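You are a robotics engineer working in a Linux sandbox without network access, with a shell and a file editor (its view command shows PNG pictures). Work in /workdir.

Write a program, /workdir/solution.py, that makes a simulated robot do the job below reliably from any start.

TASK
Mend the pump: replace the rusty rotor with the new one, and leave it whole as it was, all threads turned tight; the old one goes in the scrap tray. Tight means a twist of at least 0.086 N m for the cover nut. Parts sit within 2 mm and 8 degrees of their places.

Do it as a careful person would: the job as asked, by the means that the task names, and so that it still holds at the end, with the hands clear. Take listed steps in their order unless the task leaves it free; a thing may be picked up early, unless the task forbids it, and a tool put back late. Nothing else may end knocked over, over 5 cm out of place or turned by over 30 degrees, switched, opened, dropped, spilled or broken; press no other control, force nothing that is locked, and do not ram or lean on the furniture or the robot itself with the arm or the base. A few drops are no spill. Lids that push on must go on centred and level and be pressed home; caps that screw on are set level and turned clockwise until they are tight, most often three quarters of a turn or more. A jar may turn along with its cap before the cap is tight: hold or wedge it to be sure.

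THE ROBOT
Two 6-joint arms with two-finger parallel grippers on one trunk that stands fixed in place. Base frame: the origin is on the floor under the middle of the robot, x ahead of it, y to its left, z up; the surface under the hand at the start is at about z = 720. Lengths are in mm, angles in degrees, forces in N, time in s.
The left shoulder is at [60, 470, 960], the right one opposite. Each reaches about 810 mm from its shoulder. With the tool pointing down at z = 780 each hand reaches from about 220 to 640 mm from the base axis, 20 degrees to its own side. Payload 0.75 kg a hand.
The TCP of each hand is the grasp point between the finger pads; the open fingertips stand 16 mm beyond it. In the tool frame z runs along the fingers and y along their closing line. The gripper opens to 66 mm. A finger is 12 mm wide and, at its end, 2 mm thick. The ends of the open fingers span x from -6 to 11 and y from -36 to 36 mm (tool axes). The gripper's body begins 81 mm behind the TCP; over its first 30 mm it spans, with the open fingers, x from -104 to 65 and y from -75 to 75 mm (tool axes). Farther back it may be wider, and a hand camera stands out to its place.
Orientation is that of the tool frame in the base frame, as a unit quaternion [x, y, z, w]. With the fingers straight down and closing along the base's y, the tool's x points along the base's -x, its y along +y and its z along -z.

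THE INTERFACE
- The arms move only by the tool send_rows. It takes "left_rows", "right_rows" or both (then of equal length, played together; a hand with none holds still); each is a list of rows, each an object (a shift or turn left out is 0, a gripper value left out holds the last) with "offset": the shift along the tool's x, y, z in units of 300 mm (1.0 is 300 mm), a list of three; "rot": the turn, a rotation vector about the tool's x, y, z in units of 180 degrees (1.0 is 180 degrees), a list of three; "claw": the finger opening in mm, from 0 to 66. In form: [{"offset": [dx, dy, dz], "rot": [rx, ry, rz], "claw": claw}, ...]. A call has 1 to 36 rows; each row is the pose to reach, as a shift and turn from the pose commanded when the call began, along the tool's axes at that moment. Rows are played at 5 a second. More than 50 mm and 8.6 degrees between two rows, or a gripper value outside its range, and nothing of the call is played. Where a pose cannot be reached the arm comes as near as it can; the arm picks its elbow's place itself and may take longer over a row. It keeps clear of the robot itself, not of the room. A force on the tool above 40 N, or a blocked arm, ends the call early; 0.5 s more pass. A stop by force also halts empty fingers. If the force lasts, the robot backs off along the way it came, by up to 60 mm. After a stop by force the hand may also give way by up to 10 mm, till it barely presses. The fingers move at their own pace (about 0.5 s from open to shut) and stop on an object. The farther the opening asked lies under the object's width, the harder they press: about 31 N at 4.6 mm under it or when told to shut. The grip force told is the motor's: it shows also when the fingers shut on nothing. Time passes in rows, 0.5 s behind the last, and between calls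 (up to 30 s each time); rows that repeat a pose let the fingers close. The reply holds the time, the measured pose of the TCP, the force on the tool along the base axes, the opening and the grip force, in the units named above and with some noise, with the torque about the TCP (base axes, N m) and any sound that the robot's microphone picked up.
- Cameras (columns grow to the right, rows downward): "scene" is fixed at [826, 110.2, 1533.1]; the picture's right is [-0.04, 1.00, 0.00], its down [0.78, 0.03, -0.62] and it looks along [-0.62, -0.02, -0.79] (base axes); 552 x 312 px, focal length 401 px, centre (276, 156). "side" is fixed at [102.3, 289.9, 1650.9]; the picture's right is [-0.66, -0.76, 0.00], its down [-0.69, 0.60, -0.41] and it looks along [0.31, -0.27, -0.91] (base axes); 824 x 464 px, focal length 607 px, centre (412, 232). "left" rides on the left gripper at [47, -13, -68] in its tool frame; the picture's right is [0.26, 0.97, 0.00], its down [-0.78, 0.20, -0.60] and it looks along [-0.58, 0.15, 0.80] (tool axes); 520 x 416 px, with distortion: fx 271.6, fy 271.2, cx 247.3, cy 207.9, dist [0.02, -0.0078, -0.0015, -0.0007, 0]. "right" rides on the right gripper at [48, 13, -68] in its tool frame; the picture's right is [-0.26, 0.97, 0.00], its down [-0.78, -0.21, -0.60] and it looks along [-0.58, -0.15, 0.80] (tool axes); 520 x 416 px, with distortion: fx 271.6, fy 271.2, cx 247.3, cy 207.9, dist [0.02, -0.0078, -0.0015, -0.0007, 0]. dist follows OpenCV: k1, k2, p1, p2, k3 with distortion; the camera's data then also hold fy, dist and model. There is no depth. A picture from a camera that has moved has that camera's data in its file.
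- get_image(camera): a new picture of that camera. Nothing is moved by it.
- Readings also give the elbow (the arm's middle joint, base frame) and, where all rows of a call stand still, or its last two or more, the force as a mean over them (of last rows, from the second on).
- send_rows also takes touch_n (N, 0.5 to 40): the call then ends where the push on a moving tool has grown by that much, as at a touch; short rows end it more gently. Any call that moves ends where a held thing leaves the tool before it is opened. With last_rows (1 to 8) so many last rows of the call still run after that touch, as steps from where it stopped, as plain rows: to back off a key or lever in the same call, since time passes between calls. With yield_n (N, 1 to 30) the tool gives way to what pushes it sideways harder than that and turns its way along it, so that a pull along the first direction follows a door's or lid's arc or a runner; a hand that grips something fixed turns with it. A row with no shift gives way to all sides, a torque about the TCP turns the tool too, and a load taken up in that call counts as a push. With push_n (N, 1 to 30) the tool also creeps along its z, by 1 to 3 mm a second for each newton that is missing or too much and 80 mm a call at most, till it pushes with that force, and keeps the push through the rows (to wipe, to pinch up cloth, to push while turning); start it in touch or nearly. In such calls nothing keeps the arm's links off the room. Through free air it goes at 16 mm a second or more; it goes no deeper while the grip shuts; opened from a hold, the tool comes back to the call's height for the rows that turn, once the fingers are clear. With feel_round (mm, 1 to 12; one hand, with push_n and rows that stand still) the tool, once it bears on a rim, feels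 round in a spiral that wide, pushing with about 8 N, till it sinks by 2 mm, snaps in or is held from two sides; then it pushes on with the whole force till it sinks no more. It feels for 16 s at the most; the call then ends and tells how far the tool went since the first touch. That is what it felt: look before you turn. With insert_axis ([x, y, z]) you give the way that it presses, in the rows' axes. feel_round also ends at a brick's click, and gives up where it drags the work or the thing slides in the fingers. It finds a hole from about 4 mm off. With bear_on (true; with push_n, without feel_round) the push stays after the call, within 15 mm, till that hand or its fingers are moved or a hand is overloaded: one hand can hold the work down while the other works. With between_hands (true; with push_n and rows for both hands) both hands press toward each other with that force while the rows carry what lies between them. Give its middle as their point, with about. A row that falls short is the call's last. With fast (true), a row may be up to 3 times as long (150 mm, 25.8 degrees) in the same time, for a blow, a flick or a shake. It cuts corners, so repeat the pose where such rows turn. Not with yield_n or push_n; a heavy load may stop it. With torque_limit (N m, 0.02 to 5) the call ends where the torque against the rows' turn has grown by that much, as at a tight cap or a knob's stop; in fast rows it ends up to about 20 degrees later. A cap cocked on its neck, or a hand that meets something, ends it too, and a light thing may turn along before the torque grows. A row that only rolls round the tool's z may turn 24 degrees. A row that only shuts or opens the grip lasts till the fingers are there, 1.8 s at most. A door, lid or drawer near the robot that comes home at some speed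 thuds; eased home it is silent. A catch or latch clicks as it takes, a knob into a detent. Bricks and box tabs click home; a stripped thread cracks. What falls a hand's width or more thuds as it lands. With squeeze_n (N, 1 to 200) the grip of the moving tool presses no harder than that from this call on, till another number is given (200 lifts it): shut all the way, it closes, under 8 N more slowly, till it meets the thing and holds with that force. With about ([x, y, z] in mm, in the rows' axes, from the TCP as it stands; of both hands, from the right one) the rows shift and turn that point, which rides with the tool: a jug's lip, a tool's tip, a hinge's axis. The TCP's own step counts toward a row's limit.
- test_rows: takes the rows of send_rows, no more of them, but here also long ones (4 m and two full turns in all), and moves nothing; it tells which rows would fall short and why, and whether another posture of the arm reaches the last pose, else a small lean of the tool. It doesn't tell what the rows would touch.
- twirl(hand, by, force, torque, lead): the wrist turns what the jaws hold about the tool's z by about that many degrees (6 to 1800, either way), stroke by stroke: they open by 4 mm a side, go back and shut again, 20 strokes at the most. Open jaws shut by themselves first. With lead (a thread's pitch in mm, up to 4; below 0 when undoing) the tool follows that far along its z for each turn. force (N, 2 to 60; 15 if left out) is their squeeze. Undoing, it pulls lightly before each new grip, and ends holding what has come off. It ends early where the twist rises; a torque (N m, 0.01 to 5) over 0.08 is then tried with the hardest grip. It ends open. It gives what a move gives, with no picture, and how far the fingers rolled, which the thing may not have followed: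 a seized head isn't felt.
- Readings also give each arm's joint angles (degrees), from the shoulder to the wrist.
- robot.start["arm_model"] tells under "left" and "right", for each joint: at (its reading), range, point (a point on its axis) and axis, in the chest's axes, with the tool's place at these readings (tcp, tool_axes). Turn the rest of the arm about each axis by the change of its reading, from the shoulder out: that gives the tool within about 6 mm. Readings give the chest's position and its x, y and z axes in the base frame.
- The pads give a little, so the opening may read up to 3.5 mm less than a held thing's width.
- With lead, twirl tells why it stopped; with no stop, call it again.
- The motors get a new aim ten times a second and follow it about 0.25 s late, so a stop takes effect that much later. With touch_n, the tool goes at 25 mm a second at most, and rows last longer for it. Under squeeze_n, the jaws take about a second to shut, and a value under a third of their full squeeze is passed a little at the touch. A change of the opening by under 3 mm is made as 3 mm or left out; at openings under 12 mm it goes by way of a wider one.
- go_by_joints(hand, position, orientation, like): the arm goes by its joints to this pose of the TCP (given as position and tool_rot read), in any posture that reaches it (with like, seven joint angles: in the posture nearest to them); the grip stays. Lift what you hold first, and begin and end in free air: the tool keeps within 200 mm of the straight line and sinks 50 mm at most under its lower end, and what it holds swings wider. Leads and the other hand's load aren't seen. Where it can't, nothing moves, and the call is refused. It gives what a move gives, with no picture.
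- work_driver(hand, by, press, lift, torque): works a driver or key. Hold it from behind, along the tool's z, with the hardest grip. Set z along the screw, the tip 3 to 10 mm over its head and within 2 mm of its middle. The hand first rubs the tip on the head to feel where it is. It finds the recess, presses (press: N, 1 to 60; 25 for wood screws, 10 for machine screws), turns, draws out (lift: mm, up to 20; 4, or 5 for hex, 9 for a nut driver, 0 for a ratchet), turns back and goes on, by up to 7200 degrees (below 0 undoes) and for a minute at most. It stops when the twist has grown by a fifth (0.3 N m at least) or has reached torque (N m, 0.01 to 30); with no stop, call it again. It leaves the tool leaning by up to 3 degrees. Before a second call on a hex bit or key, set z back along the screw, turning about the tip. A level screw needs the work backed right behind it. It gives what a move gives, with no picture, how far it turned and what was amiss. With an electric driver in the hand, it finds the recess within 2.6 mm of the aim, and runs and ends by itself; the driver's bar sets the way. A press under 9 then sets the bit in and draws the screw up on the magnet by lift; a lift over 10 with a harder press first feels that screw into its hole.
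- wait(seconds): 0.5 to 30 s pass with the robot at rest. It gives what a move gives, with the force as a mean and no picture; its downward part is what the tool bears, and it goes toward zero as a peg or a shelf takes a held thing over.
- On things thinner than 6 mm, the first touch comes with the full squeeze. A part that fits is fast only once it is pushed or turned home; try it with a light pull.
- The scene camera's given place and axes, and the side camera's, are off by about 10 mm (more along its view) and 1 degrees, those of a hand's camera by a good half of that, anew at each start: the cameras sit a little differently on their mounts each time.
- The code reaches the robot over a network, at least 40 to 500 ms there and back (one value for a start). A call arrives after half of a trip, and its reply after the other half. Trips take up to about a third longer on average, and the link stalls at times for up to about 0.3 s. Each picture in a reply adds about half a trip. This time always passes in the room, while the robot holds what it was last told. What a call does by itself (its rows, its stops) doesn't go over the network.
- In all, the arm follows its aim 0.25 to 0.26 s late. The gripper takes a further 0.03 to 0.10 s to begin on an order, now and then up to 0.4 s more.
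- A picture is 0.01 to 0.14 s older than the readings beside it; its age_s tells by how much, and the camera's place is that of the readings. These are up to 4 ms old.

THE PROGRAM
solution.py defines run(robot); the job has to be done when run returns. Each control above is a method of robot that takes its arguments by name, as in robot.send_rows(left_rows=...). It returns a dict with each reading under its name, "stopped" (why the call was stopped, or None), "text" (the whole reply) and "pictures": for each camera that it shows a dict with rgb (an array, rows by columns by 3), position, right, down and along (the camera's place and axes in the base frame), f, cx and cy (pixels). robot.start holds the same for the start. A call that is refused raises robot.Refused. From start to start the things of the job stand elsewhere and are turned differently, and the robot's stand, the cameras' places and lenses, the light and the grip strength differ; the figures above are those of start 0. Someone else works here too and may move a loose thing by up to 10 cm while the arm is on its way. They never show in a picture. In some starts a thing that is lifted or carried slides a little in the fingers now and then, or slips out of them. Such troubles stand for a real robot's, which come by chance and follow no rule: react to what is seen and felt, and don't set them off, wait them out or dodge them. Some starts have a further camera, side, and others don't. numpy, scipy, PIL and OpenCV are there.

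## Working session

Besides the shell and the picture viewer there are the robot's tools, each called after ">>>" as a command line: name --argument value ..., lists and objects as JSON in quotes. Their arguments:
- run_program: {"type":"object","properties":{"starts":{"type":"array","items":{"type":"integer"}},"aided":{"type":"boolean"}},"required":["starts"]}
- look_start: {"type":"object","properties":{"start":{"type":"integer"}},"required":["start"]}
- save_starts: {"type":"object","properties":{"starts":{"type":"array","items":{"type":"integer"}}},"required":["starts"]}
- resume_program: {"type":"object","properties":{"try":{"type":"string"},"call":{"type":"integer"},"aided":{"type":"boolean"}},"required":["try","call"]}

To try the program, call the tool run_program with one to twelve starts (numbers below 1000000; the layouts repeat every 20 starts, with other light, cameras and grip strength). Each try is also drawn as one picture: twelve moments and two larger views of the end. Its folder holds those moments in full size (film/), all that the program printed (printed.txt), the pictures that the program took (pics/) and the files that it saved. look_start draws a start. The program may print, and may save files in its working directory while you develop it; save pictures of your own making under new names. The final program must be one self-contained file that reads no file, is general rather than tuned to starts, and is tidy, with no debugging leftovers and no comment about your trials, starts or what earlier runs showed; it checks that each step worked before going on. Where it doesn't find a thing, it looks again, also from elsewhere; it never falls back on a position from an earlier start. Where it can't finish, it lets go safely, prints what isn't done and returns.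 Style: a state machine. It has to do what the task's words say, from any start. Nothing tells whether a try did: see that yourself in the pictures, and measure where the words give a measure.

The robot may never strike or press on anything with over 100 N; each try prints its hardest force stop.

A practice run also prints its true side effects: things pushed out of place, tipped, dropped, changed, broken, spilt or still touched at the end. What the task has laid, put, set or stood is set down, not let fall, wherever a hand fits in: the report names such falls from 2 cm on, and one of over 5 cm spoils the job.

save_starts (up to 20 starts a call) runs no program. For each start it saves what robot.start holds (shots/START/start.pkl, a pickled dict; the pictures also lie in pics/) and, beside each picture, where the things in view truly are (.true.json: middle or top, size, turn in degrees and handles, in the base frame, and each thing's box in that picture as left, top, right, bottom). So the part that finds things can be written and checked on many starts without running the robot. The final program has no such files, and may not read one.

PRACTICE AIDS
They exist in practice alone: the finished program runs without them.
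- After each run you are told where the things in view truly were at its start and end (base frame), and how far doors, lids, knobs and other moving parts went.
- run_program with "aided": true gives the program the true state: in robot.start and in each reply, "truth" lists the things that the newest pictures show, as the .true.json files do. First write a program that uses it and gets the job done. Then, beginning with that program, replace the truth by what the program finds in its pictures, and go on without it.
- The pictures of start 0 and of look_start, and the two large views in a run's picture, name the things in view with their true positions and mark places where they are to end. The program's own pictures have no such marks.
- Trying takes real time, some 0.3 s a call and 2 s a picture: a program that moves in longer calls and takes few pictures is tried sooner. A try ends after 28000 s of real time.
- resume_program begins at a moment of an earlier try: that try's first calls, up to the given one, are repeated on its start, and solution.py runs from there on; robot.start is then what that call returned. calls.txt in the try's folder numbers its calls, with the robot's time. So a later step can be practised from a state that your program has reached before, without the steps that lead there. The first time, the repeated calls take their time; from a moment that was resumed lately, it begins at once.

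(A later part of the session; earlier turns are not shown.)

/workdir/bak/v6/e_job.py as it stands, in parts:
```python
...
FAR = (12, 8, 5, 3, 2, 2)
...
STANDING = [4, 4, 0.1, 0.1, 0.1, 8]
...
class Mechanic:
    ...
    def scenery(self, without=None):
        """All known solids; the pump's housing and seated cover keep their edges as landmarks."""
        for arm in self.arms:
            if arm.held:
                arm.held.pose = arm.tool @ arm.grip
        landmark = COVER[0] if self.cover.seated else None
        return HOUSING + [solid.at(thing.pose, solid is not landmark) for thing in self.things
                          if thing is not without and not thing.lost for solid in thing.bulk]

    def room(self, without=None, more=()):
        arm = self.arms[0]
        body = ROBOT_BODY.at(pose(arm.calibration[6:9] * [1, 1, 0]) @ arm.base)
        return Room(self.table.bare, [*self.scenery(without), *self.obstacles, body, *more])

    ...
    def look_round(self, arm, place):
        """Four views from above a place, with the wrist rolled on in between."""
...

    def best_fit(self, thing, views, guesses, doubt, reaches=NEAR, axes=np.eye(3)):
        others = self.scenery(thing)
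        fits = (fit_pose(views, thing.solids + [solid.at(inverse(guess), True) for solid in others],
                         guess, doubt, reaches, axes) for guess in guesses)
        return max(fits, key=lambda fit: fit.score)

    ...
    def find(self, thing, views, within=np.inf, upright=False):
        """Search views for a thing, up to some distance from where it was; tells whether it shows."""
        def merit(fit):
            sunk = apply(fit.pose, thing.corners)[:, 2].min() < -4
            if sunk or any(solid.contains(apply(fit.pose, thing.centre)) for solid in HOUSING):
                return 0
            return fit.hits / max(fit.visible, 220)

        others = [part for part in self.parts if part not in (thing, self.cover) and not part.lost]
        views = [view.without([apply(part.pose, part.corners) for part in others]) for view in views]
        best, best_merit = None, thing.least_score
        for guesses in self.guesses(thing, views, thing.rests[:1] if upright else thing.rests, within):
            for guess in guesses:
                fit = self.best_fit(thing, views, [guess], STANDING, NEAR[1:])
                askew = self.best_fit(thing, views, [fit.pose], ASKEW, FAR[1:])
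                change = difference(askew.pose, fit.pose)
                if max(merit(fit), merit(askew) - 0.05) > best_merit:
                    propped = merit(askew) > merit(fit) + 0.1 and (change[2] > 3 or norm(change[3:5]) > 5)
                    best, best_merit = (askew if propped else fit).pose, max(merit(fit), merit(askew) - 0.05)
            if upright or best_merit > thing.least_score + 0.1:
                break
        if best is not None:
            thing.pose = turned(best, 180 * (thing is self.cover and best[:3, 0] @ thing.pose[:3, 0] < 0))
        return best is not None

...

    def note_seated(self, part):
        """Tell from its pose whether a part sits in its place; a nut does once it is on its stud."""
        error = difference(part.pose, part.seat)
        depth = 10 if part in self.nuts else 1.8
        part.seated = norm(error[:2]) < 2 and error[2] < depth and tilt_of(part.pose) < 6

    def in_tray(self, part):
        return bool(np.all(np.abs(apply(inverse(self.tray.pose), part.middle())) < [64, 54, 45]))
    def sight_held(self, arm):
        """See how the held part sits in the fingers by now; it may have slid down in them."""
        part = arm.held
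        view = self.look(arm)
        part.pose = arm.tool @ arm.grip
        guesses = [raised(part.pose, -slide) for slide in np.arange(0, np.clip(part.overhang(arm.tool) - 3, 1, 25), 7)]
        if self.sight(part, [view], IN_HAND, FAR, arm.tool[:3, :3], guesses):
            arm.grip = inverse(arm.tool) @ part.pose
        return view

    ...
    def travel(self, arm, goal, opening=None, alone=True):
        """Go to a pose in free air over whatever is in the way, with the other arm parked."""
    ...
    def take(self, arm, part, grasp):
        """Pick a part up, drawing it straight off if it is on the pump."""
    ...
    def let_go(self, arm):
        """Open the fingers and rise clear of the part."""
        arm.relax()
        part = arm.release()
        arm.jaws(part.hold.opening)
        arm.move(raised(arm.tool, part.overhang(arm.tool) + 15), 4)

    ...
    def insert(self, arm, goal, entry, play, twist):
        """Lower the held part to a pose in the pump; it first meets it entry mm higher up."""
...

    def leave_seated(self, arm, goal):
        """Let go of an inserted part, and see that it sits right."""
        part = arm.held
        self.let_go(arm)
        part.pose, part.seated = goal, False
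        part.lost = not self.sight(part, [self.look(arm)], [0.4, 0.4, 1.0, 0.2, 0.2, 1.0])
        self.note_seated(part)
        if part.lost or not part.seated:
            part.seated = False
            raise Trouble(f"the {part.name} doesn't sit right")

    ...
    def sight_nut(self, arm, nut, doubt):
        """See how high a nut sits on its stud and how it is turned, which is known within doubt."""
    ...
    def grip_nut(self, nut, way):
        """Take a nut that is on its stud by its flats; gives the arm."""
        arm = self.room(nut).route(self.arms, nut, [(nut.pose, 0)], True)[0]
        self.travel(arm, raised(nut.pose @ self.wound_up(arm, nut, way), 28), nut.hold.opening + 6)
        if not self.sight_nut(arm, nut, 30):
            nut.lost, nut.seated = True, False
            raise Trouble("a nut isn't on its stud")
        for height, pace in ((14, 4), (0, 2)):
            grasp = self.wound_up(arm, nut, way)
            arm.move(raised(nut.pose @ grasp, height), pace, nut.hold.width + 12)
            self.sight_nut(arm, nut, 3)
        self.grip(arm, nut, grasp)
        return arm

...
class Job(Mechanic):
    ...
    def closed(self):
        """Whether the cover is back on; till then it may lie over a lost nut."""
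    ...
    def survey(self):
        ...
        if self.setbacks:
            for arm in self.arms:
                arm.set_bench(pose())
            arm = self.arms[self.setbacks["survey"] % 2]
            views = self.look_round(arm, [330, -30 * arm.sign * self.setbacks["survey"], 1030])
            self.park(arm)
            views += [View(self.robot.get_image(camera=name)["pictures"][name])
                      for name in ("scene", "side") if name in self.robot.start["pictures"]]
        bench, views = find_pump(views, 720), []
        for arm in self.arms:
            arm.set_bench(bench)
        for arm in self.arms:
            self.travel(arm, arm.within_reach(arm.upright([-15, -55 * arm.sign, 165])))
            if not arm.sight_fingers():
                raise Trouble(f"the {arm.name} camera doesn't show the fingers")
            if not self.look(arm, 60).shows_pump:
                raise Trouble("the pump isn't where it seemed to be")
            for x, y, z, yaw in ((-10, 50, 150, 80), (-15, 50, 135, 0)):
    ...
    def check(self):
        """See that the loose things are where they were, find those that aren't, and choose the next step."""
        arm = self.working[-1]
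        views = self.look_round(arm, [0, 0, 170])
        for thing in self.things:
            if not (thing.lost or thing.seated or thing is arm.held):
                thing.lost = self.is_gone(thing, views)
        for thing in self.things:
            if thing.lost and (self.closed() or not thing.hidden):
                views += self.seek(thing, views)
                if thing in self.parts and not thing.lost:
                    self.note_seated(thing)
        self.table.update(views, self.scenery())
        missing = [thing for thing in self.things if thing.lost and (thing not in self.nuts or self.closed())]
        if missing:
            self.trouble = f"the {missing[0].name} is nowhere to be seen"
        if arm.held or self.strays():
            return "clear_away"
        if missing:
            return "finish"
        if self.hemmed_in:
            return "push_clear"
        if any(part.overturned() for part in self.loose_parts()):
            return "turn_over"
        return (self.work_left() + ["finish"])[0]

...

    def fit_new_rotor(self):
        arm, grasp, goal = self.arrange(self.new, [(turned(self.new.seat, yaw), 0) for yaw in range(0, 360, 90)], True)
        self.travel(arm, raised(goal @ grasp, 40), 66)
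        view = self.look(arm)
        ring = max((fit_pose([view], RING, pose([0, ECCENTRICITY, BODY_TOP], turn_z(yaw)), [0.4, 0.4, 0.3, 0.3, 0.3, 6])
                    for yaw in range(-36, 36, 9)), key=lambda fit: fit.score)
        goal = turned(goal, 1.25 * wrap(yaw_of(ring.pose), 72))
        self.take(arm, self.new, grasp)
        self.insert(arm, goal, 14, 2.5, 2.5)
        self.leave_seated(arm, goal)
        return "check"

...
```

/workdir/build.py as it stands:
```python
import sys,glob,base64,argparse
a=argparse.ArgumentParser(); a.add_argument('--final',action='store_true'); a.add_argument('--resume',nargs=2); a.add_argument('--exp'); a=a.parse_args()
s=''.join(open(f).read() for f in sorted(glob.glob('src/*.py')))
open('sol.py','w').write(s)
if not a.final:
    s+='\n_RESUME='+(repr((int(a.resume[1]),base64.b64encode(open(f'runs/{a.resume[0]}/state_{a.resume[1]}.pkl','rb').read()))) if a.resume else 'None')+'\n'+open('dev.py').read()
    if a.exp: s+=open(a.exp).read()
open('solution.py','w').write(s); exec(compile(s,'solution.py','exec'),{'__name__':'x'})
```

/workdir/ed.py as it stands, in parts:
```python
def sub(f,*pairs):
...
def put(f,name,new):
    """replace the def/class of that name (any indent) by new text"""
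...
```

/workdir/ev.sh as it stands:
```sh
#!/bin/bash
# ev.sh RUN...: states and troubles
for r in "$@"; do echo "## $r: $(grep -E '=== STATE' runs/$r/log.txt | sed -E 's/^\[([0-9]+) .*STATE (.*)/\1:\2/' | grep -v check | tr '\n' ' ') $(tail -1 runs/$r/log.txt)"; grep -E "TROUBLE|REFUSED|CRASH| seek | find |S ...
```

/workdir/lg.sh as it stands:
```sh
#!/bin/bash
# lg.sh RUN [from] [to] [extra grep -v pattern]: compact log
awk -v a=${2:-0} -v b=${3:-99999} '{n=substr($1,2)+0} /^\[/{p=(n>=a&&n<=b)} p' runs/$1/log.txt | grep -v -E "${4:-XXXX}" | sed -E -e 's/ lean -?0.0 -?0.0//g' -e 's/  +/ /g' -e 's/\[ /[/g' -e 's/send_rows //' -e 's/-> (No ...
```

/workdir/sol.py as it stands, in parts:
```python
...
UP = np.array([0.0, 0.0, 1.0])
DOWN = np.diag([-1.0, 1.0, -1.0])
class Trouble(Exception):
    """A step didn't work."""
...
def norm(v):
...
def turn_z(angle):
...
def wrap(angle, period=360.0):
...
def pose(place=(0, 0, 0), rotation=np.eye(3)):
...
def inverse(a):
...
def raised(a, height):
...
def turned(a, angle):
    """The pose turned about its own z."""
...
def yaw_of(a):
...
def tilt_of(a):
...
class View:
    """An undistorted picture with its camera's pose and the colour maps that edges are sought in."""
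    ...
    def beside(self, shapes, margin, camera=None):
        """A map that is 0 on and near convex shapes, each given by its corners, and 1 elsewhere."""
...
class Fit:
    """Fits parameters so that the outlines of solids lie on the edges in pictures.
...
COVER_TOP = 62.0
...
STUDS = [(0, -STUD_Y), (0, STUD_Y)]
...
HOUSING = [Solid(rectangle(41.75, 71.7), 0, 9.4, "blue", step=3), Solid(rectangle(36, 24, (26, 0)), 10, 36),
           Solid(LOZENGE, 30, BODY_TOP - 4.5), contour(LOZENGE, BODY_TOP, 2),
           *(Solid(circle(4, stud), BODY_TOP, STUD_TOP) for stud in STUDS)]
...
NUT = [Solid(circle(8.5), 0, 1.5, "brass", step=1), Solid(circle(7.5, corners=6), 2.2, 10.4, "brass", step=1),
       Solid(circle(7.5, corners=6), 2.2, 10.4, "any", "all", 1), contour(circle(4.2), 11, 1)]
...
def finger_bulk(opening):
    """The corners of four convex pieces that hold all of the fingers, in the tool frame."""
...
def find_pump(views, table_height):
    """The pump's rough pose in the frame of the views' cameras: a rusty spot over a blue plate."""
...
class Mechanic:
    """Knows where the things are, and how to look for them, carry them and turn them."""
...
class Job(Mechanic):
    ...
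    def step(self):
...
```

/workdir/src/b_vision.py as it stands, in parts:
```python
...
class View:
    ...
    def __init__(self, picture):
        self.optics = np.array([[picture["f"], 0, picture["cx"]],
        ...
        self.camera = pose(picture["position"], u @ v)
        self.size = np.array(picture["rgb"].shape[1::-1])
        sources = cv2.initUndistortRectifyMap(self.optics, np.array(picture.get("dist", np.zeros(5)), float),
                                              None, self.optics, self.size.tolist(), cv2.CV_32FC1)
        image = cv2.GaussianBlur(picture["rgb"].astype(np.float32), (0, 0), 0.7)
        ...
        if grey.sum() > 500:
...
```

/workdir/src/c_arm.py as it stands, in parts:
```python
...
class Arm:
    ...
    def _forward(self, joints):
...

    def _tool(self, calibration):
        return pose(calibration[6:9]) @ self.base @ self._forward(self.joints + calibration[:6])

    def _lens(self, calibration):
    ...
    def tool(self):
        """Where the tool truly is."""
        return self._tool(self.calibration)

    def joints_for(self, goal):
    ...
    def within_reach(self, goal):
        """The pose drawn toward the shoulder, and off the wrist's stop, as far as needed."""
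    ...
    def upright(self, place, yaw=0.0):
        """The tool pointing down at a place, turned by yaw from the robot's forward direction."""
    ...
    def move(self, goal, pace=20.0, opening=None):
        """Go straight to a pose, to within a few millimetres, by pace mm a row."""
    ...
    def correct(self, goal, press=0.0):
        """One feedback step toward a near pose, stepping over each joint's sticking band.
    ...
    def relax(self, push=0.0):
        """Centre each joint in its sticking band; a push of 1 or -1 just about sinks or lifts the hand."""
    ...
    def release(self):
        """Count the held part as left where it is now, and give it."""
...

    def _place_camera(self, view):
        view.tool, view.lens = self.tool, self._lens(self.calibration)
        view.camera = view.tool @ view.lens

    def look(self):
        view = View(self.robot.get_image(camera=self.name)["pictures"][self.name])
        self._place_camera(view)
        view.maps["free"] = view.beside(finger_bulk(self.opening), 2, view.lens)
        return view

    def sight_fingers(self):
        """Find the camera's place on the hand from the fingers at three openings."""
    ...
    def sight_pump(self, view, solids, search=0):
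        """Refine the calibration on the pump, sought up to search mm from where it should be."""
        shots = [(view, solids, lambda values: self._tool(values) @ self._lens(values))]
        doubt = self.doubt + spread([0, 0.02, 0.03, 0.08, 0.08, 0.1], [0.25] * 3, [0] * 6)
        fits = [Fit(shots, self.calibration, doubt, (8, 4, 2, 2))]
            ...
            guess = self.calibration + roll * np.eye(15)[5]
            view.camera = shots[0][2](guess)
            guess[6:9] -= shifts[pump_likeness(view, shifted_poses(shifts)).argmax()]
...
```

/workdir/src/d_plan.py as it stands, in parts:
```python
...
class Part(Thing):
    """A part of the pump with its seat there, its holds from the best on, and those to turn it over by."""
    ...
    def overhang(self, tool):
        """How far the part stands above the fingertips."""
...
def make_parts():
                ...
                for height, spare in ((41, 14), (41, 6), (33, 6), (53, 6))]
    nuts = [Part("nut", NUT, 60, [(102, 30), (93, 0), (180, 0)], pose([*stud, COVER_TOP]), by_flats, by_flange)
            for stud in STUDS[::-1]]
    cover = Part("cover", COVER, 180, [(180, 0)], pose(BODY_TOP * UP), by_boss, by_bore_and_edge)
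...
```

```bash
cd /workdir && cat > /tmp/e1.py <<'EOF'
from ed import *
A='src/c_arm.py'; J='src/e_job.py'; P='src/d_plan.py'
sub(A,('''    def _tool(self, calibration):
        return pose(calibration[6:9]) @ self.base @ self._forward(self.joints + calibration[:6])
''','''    def _tool(self, calibration, joints):
        return pose(calibration[6:9]) @ self.base @ self._forward(joints + calibration[:6])
'''),
("        return self._tool(self.calibration)\n","        return self._tool(self.calibration, self.joints)\n"),
('''    def _place_camera(self, view):
        view.tool, view.lens = self.tool, self._lens(self.calibration)
        view.camera = view.tool @ view.lens

    def look(self):
        view = View(self.robot.get_image(camera=self.name)["pictures"][self.name])
        self._place_camera(view)
        view.maps["free"] = view.beside(finger_bulk(self.opening), 2, view.lens)
        return view
''','''    def _camera(self, view, calibration):
        return self._tool(calibration, view.joints) @ self._lens(calibration)

    def look(self):
        view = View(self.robot.get_image(camera=self.name)["pictures"][self.name])
        view.joints = self.joints
        view.camera = self._camera(view, self.calibration)
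        view.maps["free"] = view.beside(finger_bulk(self.opening), 2, self._lens(self.calibration))
        return view
'''),
('''        shots = [(view, solids, lambda values: self._tool(values) @ self._lens(values))]
''','''        shots = [(view, solids, functools.partial(self._camera, view))]
'''),
("view.camera = shots[0][2](guess)","view.camera = self._camera(view, guess)"),
('''        self._place_camera(view)
        return found
''','''        view.camera = self._camera(view, self.calibration)
        return found

    def recalibrate(self, views, solids, calibration, doubt):
        """Begin anew from an earlier calibration, and fit it to all views at once; tells whether they agree."""
        shots = [(view, solids, functools.partial(self._camera, view)) for view in views]
        fit = Fit(shots, calibration, doubt, (8, 5, 3, 2, 2), self.calibration)
        self.calibration, self.doubt = fit.values, fit.covariance
        for view in views:
            view.camera = self._camera(view, self.calibration)
        return fit.score > 0.65
'''))
sub(J,('''        for arm in self.arms:
            self.travel(arm, arm.within_reach(arm.upright([-15, -55 * arm.sign, 165])))
            if not arm.sight_fingers():
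                raise Trouble(f"the {arm.name} camera doesn't show the fingers")
            if not self.look(arm, 60).shows_pump:
                raise Trouble("the pump isn't where it seemed to be")
            for x, y, z, yaw in ((-10, 50, 150, 80), (-15, 50, 135, 0)):
                arm.move(arm.within_reach(arm.upright([x, -y * arm.sign, z], yaw * arm.sign)))
                views.append(self.look(arm, 15))
            views += self.look_round(arm, [-30, -150 * arm.sign, 200])
''','''        views = [view for arm in self.arms for view in self.calibrate(arm)]
'''),
("        bench, views = find_pump(views, 720), []\n","        bench = find_pump(views, 720)\n"),
('''    def best_fit(self,''','''    def calibrate(self, arm):
        """Set an arm right by views of its fingers and of the pump; gives those of the pump and the table."""
        self.travel(arm, arm.within_reach(arm.upright([-15, -55 * arm.sign, 165])))
        if not arm.sight_fingers():
            raise Trouble(f"the {arm.name} camera doesn't show the fingers")
        by_fingers = arm.calibration, arm.doubt
        views = [self.look(arm, 60)]
        if not views[0].shows_pump:
            raise Trouble("the pump isn't where it seemed to be")
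        for x, y, z, yaw in ((-10, 50, 150, 80), (-15, 50, 135, 0), (-20, 0, 160, -70)):
            arm.move(arm.within_reach(arm.upright([x, -y * arm.sign, z], yaw * arm.sign)))
            views.append(self.look(arm, 15))
        views += self.look_round(arm, [-30, -150 * arm.sign, 200])
        if not arm.recalibrate(views, self.scenery(), *by_fingers):
            raise Trouble(f"the {arm.name} camera's views of the pump don't agree")
        return views

    def best_fit(self,'''),
("for solid in HOUSING):\n                return 0","for solid in HOUSING[:3]):\n                return 0"),
("            for guess in guesses:\n                fit = self.best_fit(thing, views, [guess], STANDING",
 "            for guess in guesses + [guess @ pose(8 * UP, DOWN) for guess in guesses if thing is self.cover]:\n                fit = self.best_fit(thing, views, [guess], STANDING"),
('''        if not self.sight_nut(arm, nut, 30):
            nut.lost, nut.seated = True, False
            raise''','''        nut.lost = not self.sight_nut(arm, nut, 30)
        if nut.lost:
            raise'''),
('''        arm.relax()
        part = arm.release()
''','''        arm.relax(0.5)
        part = arm.release()
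'''),
("[0.4, 0.4, 1.0, 0.2, 0.2, 1.0])","[0.5, 0.5, 1, 1.5, 1.5, 4], FAR[1:])"),
('''        guesses = [raised(part.pose, -slide) for slide in np.arange(0, np.clip(part.overhang(arm.tool) - 3, 1, 25), 7)]
''','''        guesses = [raised(part.pose, -slide) for slide in np.arange(0, np.clip(part.overhang(arm.tool) - 3, 1, 25), 7)]
        guesses += [turned(part.pose, yaw) for yaw in (-8, 8, -16, 16, -25, 25) if part not in self.nuts]
'''),
("it may have slid down in them.","it may have slid down or turned in them."),
("            if thing.lost and (self.closed() or not thing.hidden):","            if thing.lost and (self.closed() or not thing.hidden) and (thing is self.tray or not arm.held):"),
('''        goal = turned(goal, 1.25 * wrap(yaw_of(ring.pose), 72))
        self.take(arm, self.new, grasp)
        self.insert(arm, goal, 14, 2.5, 2.5)
''','''        self.take(arm, self.new, grasp)
        self.insert(arm, turned(goal, 1.25 * wrap(yaw_of(ring.pose), 72)), 14, 2.5, 2.5)
        self.turn_home(arm, goal)
'''),
('''    def fit_new_rotor(self):
''','''    def fit_new_rotor(self):
        """Lower the new rotor in mesh with the ring's teeth, however the ring stands."""
'''),
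('''    def leave_seated(self,''','''    def turn_home(self, arm, goal):
        """Turn an inserted part about its axis till it stands as it should."""
        for _ in range(15):
            off = wrap(yaw_of(arm.tool @ arm.grip) - yaw_of(goal))
            if abs(off) < 3:
                break
            arm.correct(turned(goal, off - np.clip(off, -5, 5)) @ inverse(arm.grip))

    def leave_seated(self,'''))
put(J,'note_seated','''
    def note_seated(self, part):
        """Tell from its pose whether a part sits in its place; a nut does once it is on its stud."""
        off = inverse(part.seat) @ part.pose
        errors = norm(off[:2, 3]), off[2, 3], tilt_of(off), abs(wrap(yaw_of(off), part.period))
        part.seated = bool(np.less_equal(errors, (2, 10, 6, 30) if part in self.nuts else (2, 1.3, 2.7, 6.5)).all())
''')
sub(P,('''    nuts = [Part("nut", NUT, 60, [(102, 30), (93, 0), (180, 0)], pose([*stud, COVER_TOP]), by_flats, by_flange)
            for stud in STUDS[::-1]]''','''    on_studs = [pose([*stud, COVER_TOP], turn_z(30)) for stud in STUDS[::-1]]
    nuts = [Part("nut", NUT, 60, [(102, 30), (93, 0), (180, 0)], seat, by_flats, by_flange) for seat in on_studs]'''))
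EOF
PYTHONPATH=. python /tmp/e1.py && python build.py && python lint.py; grep -n "\.lens\|view\.tool" src/*.py show.py
```

```text
unknown attrs ['start', 'send_rows', 'Refused', 'go_by_joints', 'get_image']
unused defs []
unused attrs []
long []
```

```bash
cd /workdir && python - <<'EOF'
from ed import *
sub('src/b_vision.py',('''        self.size = np.array(picture["rgb"].shape[1::-1])
''','''        self.size = np.array(picture["rgb"].shape[1::-1])
        self.joints, self.shows_pump = None, False
'''))
EOF
cat exp7.py; cat > exp8.py <<'EOF'

def experiment(job, robot):
    grip = Mechanic.grip
    def grip2(s, arm, part, grasp):
        grip(s, arm, part, grasp)
        if part is s.old and part.seated: s.turn_home(arm, turned(part.seat, 24))
    Mechanic.grip = grip2
    while job.state and job.state != "put_cover_on": job.step()
EOF
./ev.sh 031_start120 | head -3
```

```text
def experiment(job, robot):
    while job.state and job.state not in ("scrap_old_rotor", "fit_new_rotor", "put_cover_on", "put_nut_on"): job.step()
## 031_start120: 0:survey 53:take_nut_off 154:take_nut_off 256:take_cover_off 297:scrap_old_rotor 336:fit_new_rotor 372:recover 391:put_cover_on 449:recover 458:recover 475:clear_away 500:put_cover_on 557:recover 623:recover 745:turn_over 756:recover 766:turn_over 768:recover 786:turn_over 796:recover 814:turn_over 824:recover 842:put_cover_on 921:put_nut_on 1027:put_nut_on 1139:finish  [1141 2358s] END real 3573.89 cpu 571.35
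[45 77s] find Job scrap tray  upright=True -> True
[45 77s] find Job new rotor  upright=True -> True
```

```bash
cd /workdir && python build.py --resume 031_start120 297 --exp exp8.py && python lint.py
```

```text
unknown attrs ['start', 'send_rows', 'Refused', 'go_by_joints', 'get_image']
unused defs []
unused attrs []
long []
```

>>> resume_program --try "031_start120" --call 297 --aided true

```text
start 120: the program ran to its end; ended at 801 s after 178 calls; force stops 0; side effects: none; picture: runs/032_start120/film.png
truly, at the start (base frame, mm): rotor middle [467.0, -18.0, 751.0], turned -99.0 degrees; pump cover middle [370.0, 70.0, 786.0], turned -90.0 degrees; cover nut middle [370.0, 118.0, 788.0], turned -90.0 degrees; cover nut middle [370.0, 22.0, 788.0], turned -90.0 degrees; rusty rotor middle [370.0, 70.0, 781.0], turned -90.0 degrees; scrap top [410.0, 240.0, 724.0], turned -90.0 degrees; rotor rest middle [440.0, -100.0, 731.0], turned -90.0 degrees; scrap tray middle [410.0, 240.0, 735.0], turned -90.0 degrees; kitchen roll middle [620.0, 270.0, 835.0], turned 90.0 degrees; leaflet middle [634.0, -12.0, 853.0], turned -90.0 degrees; folded blue shorts middle [329.0, -412.0, 744.0], turned -89.0 degrees; folded blue shorts middle [333.0, -408.0, 728.0], turned -91.0 degrees
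truly, at the end (base frame, mm): outer rotor ring middle [370.0, 73.0, 767.0], turned -86.0 degrees; rotor middle [370.0, 70.0, 781.0], turned -87.0 degrees; pump cover middle [276.0, -62.0, 732.0], turned -45.0 degrees; cover nut middle [286.0, 170.0, 725.0], turned -30.0 degrees; cover nut middle [455.0, 137.0, 725.0], turned 30.0 degrees; rusty rotor middle [411.0, 243.0, 755.0], turned -136.0 degrees; scrap top [410.0, 240.0, 724.0], turned -90.0 degrees; scrap tray middle [410.0, 240.0, 735.0], turned -90.0 degrees; rotor rest middle [440.0, -100.0, 731.0], turned -90.0 degrees; folded blue shorts middle [329.0, -412.0, 744.0], turned -89.0 degrees; leaflet middle [634.0, -12.0, 853.0], turned -90.0 degrees; folded blue shorts middle [333.0, -408.0, 728.0], turned -91.0 degrees; kitchen roll middle [620.0, 270.0, 835.0], turned 90.0 degrees
Setback in fit_new_rotor: the new rotor doesn't sit right
```

```bash
cd /workdir && ./ev.sh 032_start120; W=170 ./lg.sh 032_start120 297 480 "fit \[view[0-9]*\] [0-9]* [0-9.]* \[|is_gone| sight | travel | roll |look_round" | grep -E "STATE|TRUTH|turn_home|insert|leave_seated|let_go|relax|note_seated|posefit.*(new rotor|\[[-0-9. ]*\]$)|wiggle" | cut -c1-170
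```

```text
## 032_start120: 297:scrap_old_rotor 340:fit_new_rotor 382:recover 393:clear_away 434:fit_new_rotor  [475 800s] END real 412.66 cpu 15.94
[382 652s] leave_seated Job right <0.0 0.0 30.0 yaw 0 lean 0.0 0.0> TROUBLE the new rotor doesn't sit right
[297 0s] === STATE scrap_old_rotor
[300 526s] TRUTH outer rotor ring [0. 3. 47.] y-90.0 t0; rotor [97. -88. 31.] y-99.0 t0; pump cover [-94. -132. 12.] y-45.0 t0; cover nut [-84. 100. 5.] y-30.0 t0; cover 
[300 526s] posefit [view300] 52 0.50 <0.2 -0.2 30.0 yaw -0> rusty rotor [0.2 -0.21 0.01 0.01 0.02 -0. ]
[302 529s] posefit [view302] 49 0.48 <0.2 -0.2 30.0 yaw -0> rusty rotor [0.03 -0.04 0. 0.01 -0. -0.01]
[304 533s] posefit [view304] 39 0.42 <0.1 -0.3 30.0 yaw -0> rusty rotor [-0.15 -0.03 -0.01 -0.01 -0.02 -0.02]
[311 542s] turn_home left <0.0 0.0 30.0 yaw 24> -> None
[317 550s] TRUTH outer rotor ring [0. 3. 47.] y-73.0 t0; rusty rotor [2. -1. 90.] y-68.0 t3
[317 550s] posefit [view317] 33 0.34 <0.7 -2.2 58.0 yaw 14 lean 0.9 2.2> rusty rotor [-0.31 0.03 0.43 -0.07 -1. 0.15]
[321 558s] TRUTH rusty rotor [42. 175. 65.] y-138.0 t3
[321 558s] posefit [view321] 41 0.49 <42.4 174.5 38.0 yaw -46 lean 1.5 -2.4> rusty rotor [-0.36 -0.04 0.49 0.07 2.51 1.24]
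[321 558s] posefit [view321] 63 0.97 <41.3 169.5 1.0 yaw 0 lean -0.2 0.2> scrap tray [1.33 -0.32 1.05 -0.2 -0.19 0.08]
[323 562s] TRUTH rusty rotor [41. 175. 40.] y-137.0 t5
[323 562s] posefit [view323] 35 0.41 <42.1 173.5 13.0 yaw -45 lean 0.2 0.3> rusty rotor [-0.17 0. 0.6 0.21 -0.35 0.18]
[327 567s] TRUTH rusty rotor [40. 174. 35.] y-136.0 t3
[327 567s] posefit [view327] 52 0.58 <42.6 172.4 4.0 yaw -45 lean -1.7 2.4> rusty rotor [-0.65 -0.09 -3.11 -0.11 -2.89 0.25]
[328 569s] relax left 0.50 at <42.2 172.6 61.4 yaw -58 lean -1.5 1.8 v> press -0.52
[330 573s] let_go left -> None
[331 573s] TRUTH rusty rotor [41. 173. 35.] y-136.0 t0
[331 573s] posefit [view331] 85 0.58 <41.8 171.9 4.0 yaw -46> rusty rotor [-0.85 -0.18 0. -0.01 -0.01 13.96]
[331 573s] === STATE check
[334 578s] TRUTH outer rotor ring [0. 3. 47.] y-73.0 t0
[340 586s] posefit [view340] 218 0.95 <40.3 170.0 -0.6 yaw -0 lean -0.4 -0.7> scrap tray [0.33 0.23 -0.56 0.74 -0.37 0.02]
[340 586s] posefit [view340] 265 1.00 <-94.2 -131.9 -1.6 yaw 45 lean -0.1 -0.0> cover [-0.46 -0.09 -1.51 0.02 -0.14 -0.43]
[340 586s] posefit [view340] 255 0.77 <41.6 173.5 3.1 yaw -47 lean -0.3 0.0> rusty rotor [-0.24 1.58 -0.88 0.01 -0.31 -0.81]
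[340 586s] posefit [view340] 129 0.77 <96.9 -88.3 0.4 yaw -8 lean -0.0 0.7> new rotor [-0.23 -0.16 0.47 -0.72 -0. 0.8 ]
[340 586s] posefit [view340] 153 0.71 <-83.6 100.1 -0.3 yaw 89 lean 0.1 -0.0> nut [-0.56 -0.77 -0.3 0.02 0.09 -2.9 ]
[340 586s] posefit [view340] 145 0.59 <85.2 66.3 0.5 yaw 99 lean -0.2 -0.0> nut [-2.04 0.83 0.46 0.04 -0.17 3.53]
[340 586s] === STATE fit_new_rotor
[344 599s] posefit [view344] 17 0.17 <-0.1 3.1 54.0 yaw -38> [-0.12 -0.07 -0.02 0.01 -0. -1.81]
[344 599s] posefit [view344] 20 0.20 <0.3 3.1 54.0 yaw -25> [0.27 -0.14 0.02 -0. -0.01 1.54]
[344 599s] posefit [view344] 18 0.18 <0.1 3.0 54.0 yaw -21> [0.15 -0.24 -0.01 0. -0.01 -3.2 ]
[344 599s] posefit [view344] 14 0.14 <0.1 3.0 54.0 yaw -10> [0.1 -0.15 -0.01 -0. 0.01 -0.93]
[344 599s] posefit [view344] 24 0.24 <-0.1 3.1 54.0 yaw 4> [-0.13 -0.08 -0.02 0.01 0. 3.88]
[344 599s] posefit [view344] 78 0.78 <-0.3 3.1 54.1 yaw 16> [-0.26 -0.12 0.06 0.04 -0.01 7.49]
[344 599s] posefit [view344] 79 0.79 <-0.3 3.1 54.0 yaw 17> [-0.27 -0.13 0.05 0.04 0.01 -1.13]
[344 599s] posefit [view344] 75 0.75 <-0.3 3.1 54.0 yaw 17> [-0.27 -0.14 0.04 0.05 0.01 -9.77]
[346 602s] posefit [view346] 135 0.62 <97.4 -87.4 -0.1 yaw -8> new rotor [0.19 0.71 -0. -0.02 -0.02 -13.68]
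[348 605s] posefit [view348] 119 0.55 <97.3 -88.0 -0.1 yaw -11> new rotor [-0.05 -0.57 -0. 0. -0. 12.1 ]
[350 608s] posefit [view350] 96 0.51 <96.9 -87.5 -0.1 yaw -9 lean -0.1 0.0> new rotor [-0.36 0.47 0.01 -0.03 -0.02 2.09]
[356 616s] TRUTH rotor [96. -88. 49.] y-99.0 t0
[356 616s] posefit [view356] 101 0.70 <95.8 -88.8 17.3 yaw -9 lean 1.6 1.6> new rotor [-0.17 -0.15 -6.15 -0.12 2.1 0.76]
[360 623s] TRUTH rotor [0. -3. 89.] y-66.0 t1
[360 623s] posefit [view360] 87 0.57 <-0.3 -2.0 57.9 yaw 26 lean 0.1 -1.0> new rotor [0.46 0.16 1.53 0.46 -1.29 2.97]
[362 626s] TRUTH rotor [0. -1. 79.] y-71.0 t0
[362 626s] posefit [view362] 97 0.63 <0.1 -0.8 47.7 yaw 20 lean 0.4 -0.1> new rotor [0.22 0.07 0.09 0.14 -0.1 1.08]
[373 640s] TRUTH rotor [0. 1. 61.] y-70.0 t1
[373 640s] posefit [view373] 63 0.59 <0.0 0.6 30.9 yaw 21 lean -0.0 -0.7> new rotor [0.19 0.19 -0.7 0.16 -0.85 0.58]
[373 640s] insert right <0.0 0.0 30.0 yaw 21> 14 2.50 2.50 -> None
[378 646s] turn_home right <0.0 0.0 30.0 yaw 0> -> None
[379 647s] relax right 0.50 at <2.1 2.2 87.2 yaw 60 lean -3.7 -9.6 v> press -0.72
[381 652s] let_go right -> None
[382 652s] TRUTH outer rotor ring [0. 3. 47.] y-83.0 t0; rotor [0. 0. 61.] y-82.0 t0
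[382 652s] posefit [view382] 125 0.76 <0.0 0.0 29.5 yaw 7 lean -0.6 0.5> new rotor [0.04 0.03 -0.47 -0.53 -0.57 7.29]
[382 652s] note_seated new rotor -> None
[382 652s] leave_seated right <0.0 0.0 30.0 yaw 0> TROUBLE the new rotor doesn't sit right
[382 652s] === STATE recover
[384 655s] === STATE check
[393 667s] posefit [view393] 149 0.94 <40.2 169.7 -0.3 yaw -0 lean -0.1 -0.3> scrap tray [0.19 -0.07 -0.23 0.26 -0.06 0.01]
[393 667s] posefit [view393] 346 0.99 <-94.0 -132.5 -1.5 yaw 45 lean 0.3 -0.0> cover [-0.24 -0.69 -1.46 0.01 0.24 -0.28]
[393 667s] posefit [view393] 130 0.75 <41.3 172.4 3.6 yaw -47 lean -0.4 0.0> rusty rotor [-0.58 0.46 -0.36 -0.01 -0.44 -0.85]
[393 667s] posefit [view393] 439 0.71 <-0.4 -0.5 30.0 yaw 8 lean 0.4 0.9> new rotor [-0.42 -0.56 0.48 -0.38 0.98 0.84]
[393 667s] posefit [view393] 282 0.65 <-84.3 100.8 -1.3 yaw 88 lean 0.1 -0.2> nut [-1.18 -0.01 -1.28 0.19 0.11 -3.61]
[393 667s] posefit [view393] 140 0.63 <85.1 66.8 -0.6 yaw 97 lean -0.2 -0.2> nut [-2.1 1.24 -0.62 0.16 -0.16 0.9 ]
[393 667s] === STATE clear_away
[397 682s] posefit [view397] 117 0.75 <0.2 -0.3 29.5 yaw 8 lean -0.7 0.3> new rotor [0.17 -0.38 -0. 0. -0.01 15.73]
[399 685s] posefit [view399] 115 0.74 <0.2 -0.3 29.5 yaw 9 lean -0.6 0.5> new rotor [-0.04 0.04 -0.01 -0.01 -0. -14.03]
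[401 688s] posefit [view401] 101 0.68 <0.1 -0.2 29.5 yaw 9 lean -0.6 0.5> new rotor [-0.03 0.15 -0.01 -0.02 -0.01 -0.42]
[410 702s] TRUTH outer rotor ring [0. 3. 47.] y-82.0 t0; rotor [1. -1. 97.] y-81.0 t2
[410 702s] posefit [view410] 90 0.76 <1.8 -1.8 65.2 yaw 9 lean -1.7 1.0> new rotor [-0.76 -0.12 -0.24 -0.2 -0.5 -0.28]
[413 707s] TRUTH rotor [-92. -42. 66.] y-135.0 t1
[413 707s] posefit [view413] 89 0.75 <-92.1 -42.1 31.9 yaw -45 lean 0.1 -1.7> new rotor [-0.31 0.14 -4.83 -0. 1.27 0.1 ]
[415 710s] TRUTH rotor [-94. -41. 43.] y-135.0 t1
[415 710s] posefit [view415] 76 0.64 <-93.4 -41.5 9.7 yaw -45 lean -0.1 0.1> new rotor [0.1 -0.01 -0.96 -0.09 -0.67 0. ]
[421 718s] TRUTH rotor [-94. -43. 31.] y-135.0 t1
[421 718s] posefit [view421] 74 0.63 <-93.1 -42.9 -0.9 yaw -45 lean 0.0 0.6> new rotor [0.01 -0.09 -0.93 -0.08 -0.68 -0.1 ]
[422 720s] relax left 0.50 at <-92.9 -43.7 50.3 yaw -90 lean 0.4 -0.3 v> press -0.57
[424 725s] let_go left -> None
[425 725s] TRUTH rotor [-94. -42. 31.] y-135.0 t0
[425 725s] posefit [view425] 119 0.57 <-93.4 -42.1 -0.0 yaw -45> new rotor [-0.19 0.41 -0.01 -0.01 0.02 -0.38]
[425 725s] === STATE check
[434 737s] posefit [view434] 213 0.91 <40.1 170.0 -0.5 yaw 0 lean -0.1 -0.8> scrap tray [0.1 0.26 -0.42 0.76 -0.1 0.29]
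[434 737s] posefit [view434] 251 0.99 <-94.1 -131.9 -1.5 yaw 45 lean -0.2 0.3> cover [-0.33 -0.13 -1.43 -0.29 -0.22 -0.28]
[434 737s] posefit [view434] 245 0.73 <41.3 172.5 4.4 yaw -47 lean -0.5 -0.3> rusty rotor [-0.57 0.57 0.44 0.28 -0.44 -0.75]
[434 737s] posefit [view434] 387 0.72 <-94.2 -42.6 -1.0 yaw -45 lean -0.1 0.8> new rotor [-0.73 -0.45 -1.02 -0.76 -0.11 0.53]
[434 737s] posefit [view434] 153 0.71 <-84.0 100.0 -0.2 yaw 89 lean -0.0 -0.1> nut [-0.88 -0.87 -0.19 0.09 -0. -2.89]
[434 737s] posefit [view434] 144 0.62 <85.6 66.6 0.2 yaw 98 lean -0.0 -0.1> nut [-1.68 1.13 0.17 0.14 -0.04 1.84]
[434 737s] === STATE fit_new_rotor
[436 742s] posefit [view436] 6 0.06 <-0.0 3.2 54.0 yaw -35> [-0.05 0.01 -0.01 -0. -0. 1.35]
[436 742s] posefit [view436] 17 0.17 <0.1 3.1 54.0 yaw -24> [0.06 -0.05 0. -0.01 0. 2.59]
[436 742s] posefit [view436] 12 0.12 <0.0 3.1 54.0 yaw -20> [0.03 -0.06 -0.01 -0.01 0. -1.86]
[436 742s] posefit [view436] 25 0.25 <-0.2 3.3 53.9 yaw -8> [-0.18 0.08 -0.05 -0. 0.01 1.35]
[436 742s] posefit [view436] 79 0.79 <-0.2 3.1 54.0 yaw 8> [-0.23 -0.13 -0.04 -0.02 0.02 8.25]
[436 742s] posefit [view436] 78 0.78 <-0.2 3.1 54.0 yaw 8> [-0.23 -0.12 -0.04 -0.02 0.02 -0.6 ]
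[436 742s] posefit [view436] 79 0.79 <-0.2 3.1 54.0 yaw 9> [-0.23 -0.13 -0.03 -0.01 0.02 -9.47]
[436 742s] posefit [view436] 21 0.21 <-0.1 3.2 54.0 yaw 23> [-0.1 -0.02 -0.03 0. 0. -3.51]
[438 745s] posefit [view438] 102 0.54 <-93.6 -41.9 -0.0 yaw -45> new rotor [-0.14 0.21 -0.01 -0.01 0.01 0.61]
[440 748s] posefit [view440] 111 0.59 <-93.6 -42.1 -0.0 yaw -44> new rotor [-0.03 -0.19 0. -0.01 0.01 -14.58]
[442 752s] posefit [view442] 97 0.56 <-93.7 -42.3 -0.0 yaw -45> new rotor [-0.09 -0.22 -0.01 -0.01 -0.02 -0.83]
[445 756s] TRUTH rotor [-94. -42. 48.] y-135.0 t1
[445 756s] posefit [view445] 90 0.70 <-94.0 -41.8 15.2 yaw -46 lean 0.4 -1.0> new rotor [-0.21 0.25 1.43 -0.17 0.72 0.39]
[449 763s] TRUTH rotor [-1. 0. 93.] y-79.0 t1
[449 763s] posefit [view449] 82 0.66 <-0.2 0.1 62.0 yaw 10 lean -1.2 -0.6> new rotor [-0.08 0. -1.07 -0.6 -1.17 0.56]
[451 766s] TRUTH rotor [0. 0. 79.] y-79.0 t0
[451 766s] posefit [view451] 75 0.62 <-0.6 -0.1 49.1 yaw 10 lean -0.7 -0.3> new rotor [0.16 -0.01 -0.82 -0.14 -0.57 -0.23]
[460 778s] TRUTH outer rotor ring [0. 3. 47.] y-81.0 t0; rotor [0. 0. 61.] y-79.0 t0
[460 778s] posefit [view460] 51 0.63 <0.0 -0.1 30.9 yaw 11 lean -1.0 -0.3> new rotor [-0.72 0.14 -0.34 -0.05 -1.34 -0.58]
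[460 778s] insert left <0.0 0.0 30.0 yaw 10> 14 2.50 2.50 -> None
[463 782s] turn_home left <0.0 0.0 30.0 yaw 0> -> None
[464 783s] relax left 0.50 at <3.3 -1.1 82.4 yaw -13 lean 0.5 -0.5 v> press -0.57
[466 788s] let_go left -> None
[467 788s] TRUTH outer rotor ring [0. 3. 47.] y-86.0 t0; rotor [0. 0. 61.] y-87.0 t0
[467 788s] posefit [view467] 115 0.78 <0.1 0.3 30.1 yaw 3 lean -0.8 0.0> new rotor [0.12 0.34 0.14 -0.04 -0.78 2.54]
[467 788s] note_seated new rotor -> None
[467 788s] leave_seated left <0.0 0.0 30.0 yaw 0> -> None
[467 788s] === STATE check
[475 800s] posefit [view475] 211 0.92 <40.2 169.8 -0.1 yaw 0 lean -0.1 -0.5> scrap tray [0.17 0. -0.06 0.55 -0.12 0.1 ]
[475 800s] posefit [view475] 252 0.98 <-93.9 -132.0 -1.4 yaw 45 lean -0.2 -0.1> cover [-0.11 -0.16 -1.35 0.07 -0.25 -0.05]
[475 800s] posefit [view475] 251 0.75 <41.5 173.1 3.9 yaw -47 lean -0.3 -0.1> rusty rotor [-0.38 1.14 -0.09 0.06 -0.32 -0.9 ]
[475 800s] posefit [view475] 156 0.72 <-83.6 99.9 -0.3 yaw 89 lean 0.1 -0.0> nut [-0.55 -0.88 -0.28 0.03 0.11 -2.7 ]
[475 800s] posefit [view475] 156 0.62 <85.4 66.4 0.5 yaw 98 lean -0.2 -0.0> nut [-1.79 0.89 0.51 0.05 -0.25 2.02]
```

```bash
cd /workdir && python - <<'EOF'
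from ed import *
put('src/e_job.py','turn_home','''
    def turn_home(self, arm, goal):
        """Turn an inserted part about its axis till it stands as it should."""
        for _ in range(15):
            off = yaw_of(inverse(goal) @ arm.held.pose)
            if abs(off) < 3.5:
                break
            arm.correct(turned(goal, off - np.clip(off, -5, 5)) @ inverse(arm.grip))
            self.sight_held(arm)
''')
EOF
python build.py --resume 032_start120 340 --exp exp8.py && python lint.py; W=170 ./lg.sh 032_start120 373 381 "fit \[view" 
```

```text
unknown attrs ['start', 'send_rows', 'Refused', 'go_by_joints', 'get_image']
unused defs []
unused attrs []
long []
[373 640s] TRUTH rotor [0. 1. 61.] y-70.0 t1
[373 640s] sight new rotor [view373] [0.70 0.30 2.50 0.50 4 1.50] [12 8 5 3 2 2] array(3, 3) [<0.3 0.9 30.3 yaw 21 lean 0.2 0.1> <0.3 0.9 23.3 yaw 21 lean 0.2 0.1> <0.3 0
[373 640s] sight_held right -> view373
[373 640s] insert right <0.0 0.0 30.0 yaw 21> 14 2.50 2.50 -> None
[374 642s] . right [371.9, 71.4, 808.8] F [1.8, 3.2, 10.6] T [-0.17, 0.0, 0.1] w 12.90 32.90
[374 642s] correct right <0.6 2.6 85.7 yaw 73 lean -3.6 -9.1 v> at <1.0 2.1 86.6 yaw 75 lean -2.6 -10.2 v> press 0.16
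[375 643s] . right [372.3, 71.3, 808.7] F [2.5, 3.8, 13.8] T [-0.33, 0.01, 0.12] w 12.90 33.30
[375 643s] correct right <0.7 2.6 85.7 yaw 70 lean -4.1 -8.9 v> at <1.4 2.0 86.5 yaw 71 lean -2.6 -10.3 v> press 0.28
[376 644s] . right [372.4, 71.3, 808.5] F [-0.6, -1.1, 10.8] T [-0.09, -0.06, 0.1] w 12.90 33.40
[376 644s] correct right <0.9 2.5 85.7 yaw 66 lean -4.7 -8.6 v> at <1.5 2.0 86.3 yaw 67 lean -3.0 -10.4 v> press 0.68
[377 645s] . right [372.9, 71.2, 808.5] F [-5.6, -10.1, 6.5] T [0.08, -0.07, 0.04] w 12.90 33.00
[377 645s] correct right <1.1 2.4 85.7 yaw 63 lean -5.2 -8.3 v> at <1.9 1.9 86.3 yaw 63 lean -3.3 -10.3 v> press 0.70
[378 646s] . right [372.9, 71.3, 808.3] F [-5.3, -11.9, 7.4] T [0.05, -0.1, 0.12] w 12.90 33.00
[378 646s] correct right <1.2 2.4 85.7 yaw 59 lean -5.8 -7.9 v> at <2.0 2.1 86.2 yaw 60 lean -3.7 -9.7 v> press 0.31
[378 646s] turn_home right <0.0 0.0 30.0 yaw 0> -> None
[379 647s] . right [373.0, 71.4, 809.3] F [-5.1, -10.3, -1.2] T [0.15, -0.09, -0.02] w 12.90 33.10
[379 647s] relax right 0.50 at <2.1 2.2 87.2 yaw 60 lean -3.7 -9.6 v> press -0.72
[380 649s] . right [373.2, 71.1, 807.5] F [2.8, 5.3, 1.0] T [-0.12, 0.14, 0.0] w 27.00 0.00
[381 652s] . right [372.9, 70.6, 847.6] F [-0.5, -1.6, -2.7] T [0.12, -0.05, -0.03] w 27.00 0.10
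[381 652s] move right <2.3 1.8 125.3 yaw 60 lean -3.9 -9.5 v> 4 at <2.4 1.7 125.5 yaw 60 lean -4.0 -9.7 v> press -2.26
[381 652s] let_go right -> None
```

>>> resume_program --try "032_start120" --call 340 --aided true

```text
start 120: the program ran to its end; ended at 878 s after 174 calls; force stops 0; side effects: none; picture: runs/033_start120/film.png
truly, at the start (base frame, mm): rotor middle [467.0, -18.0, 751.0], turned -99.0 degrees; pump cover middle [370.0, 70.0, 786.0], turned -90.0 degrees; cover nut middle [370.0, 118.0, 788.0], turned -90.0 degrees; cover nut middle [370.0, 22.0, 788.0], turned -90.0 degrees; rusty rotor middle [370.0, 70.0, 781.0], turned -90.0 degrees; scrap top [410.0, 240.0, 724.0], turned -90.0 degrees; rotor rest middle [440.0, -100.0, 731.0], turned -90.0 degrees; scrap tray middle [410.0, 240.0, 735.0], turned -90.0 degrees; kitchen roll middle [620.0, 270.0, 835.0], turned 90.0 degrees; leaflet middle [634.0, -12.0, 853.0], turned -90.0 degrees; folded blue shorts middle [329.0, -412.0, 744.0], turned -89.0 degrees; folded blue shorts middle [333.0, -408.0, 728.0], turned -91.0 degrees
truly, at the end (base frame, mm): outer rotor ring middle [370.0, 73.0, 767.0], turned -88.0 degrees; rotor middle [370.0, 70.0, 781.0], turned -89.0 degrees; pump cover middle [276.0, -62.0, 732.0], turned -45.0 degrees; cover nut middle [286.0, 170.0, 725.0], turned -30.0 degrees; cover nut middle [455.0, 137.0, 725.0], turned 30.0 degrees; rusty rotor middle [409.0, 244.0, 755.0], turned -134.0 degrees; scrap top [410.0, 240.0, 724.0], turned -90.0 degrees; scrap tray middle [410.0, 240.0, 735.0], turned -90.0 degrees; rotor rest middle [440.0, -100.0, 731.0], turned -90.0 degrees; folded blue shorts middle [329.0, -412.0, 744.0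], turned -89.0 degrees; leaflet middle [634.0, -12.0, 853.0], turned -90.0 degrees; folded blue shorts middle [333.0, -408.0, 728.0], turned -91.0 degrees; kitchen roll middle [620.0, 270.0, 835.0], turned 90.0 degrees
Setback in fit_new_rotor: the new rotor doesn't sit right
```

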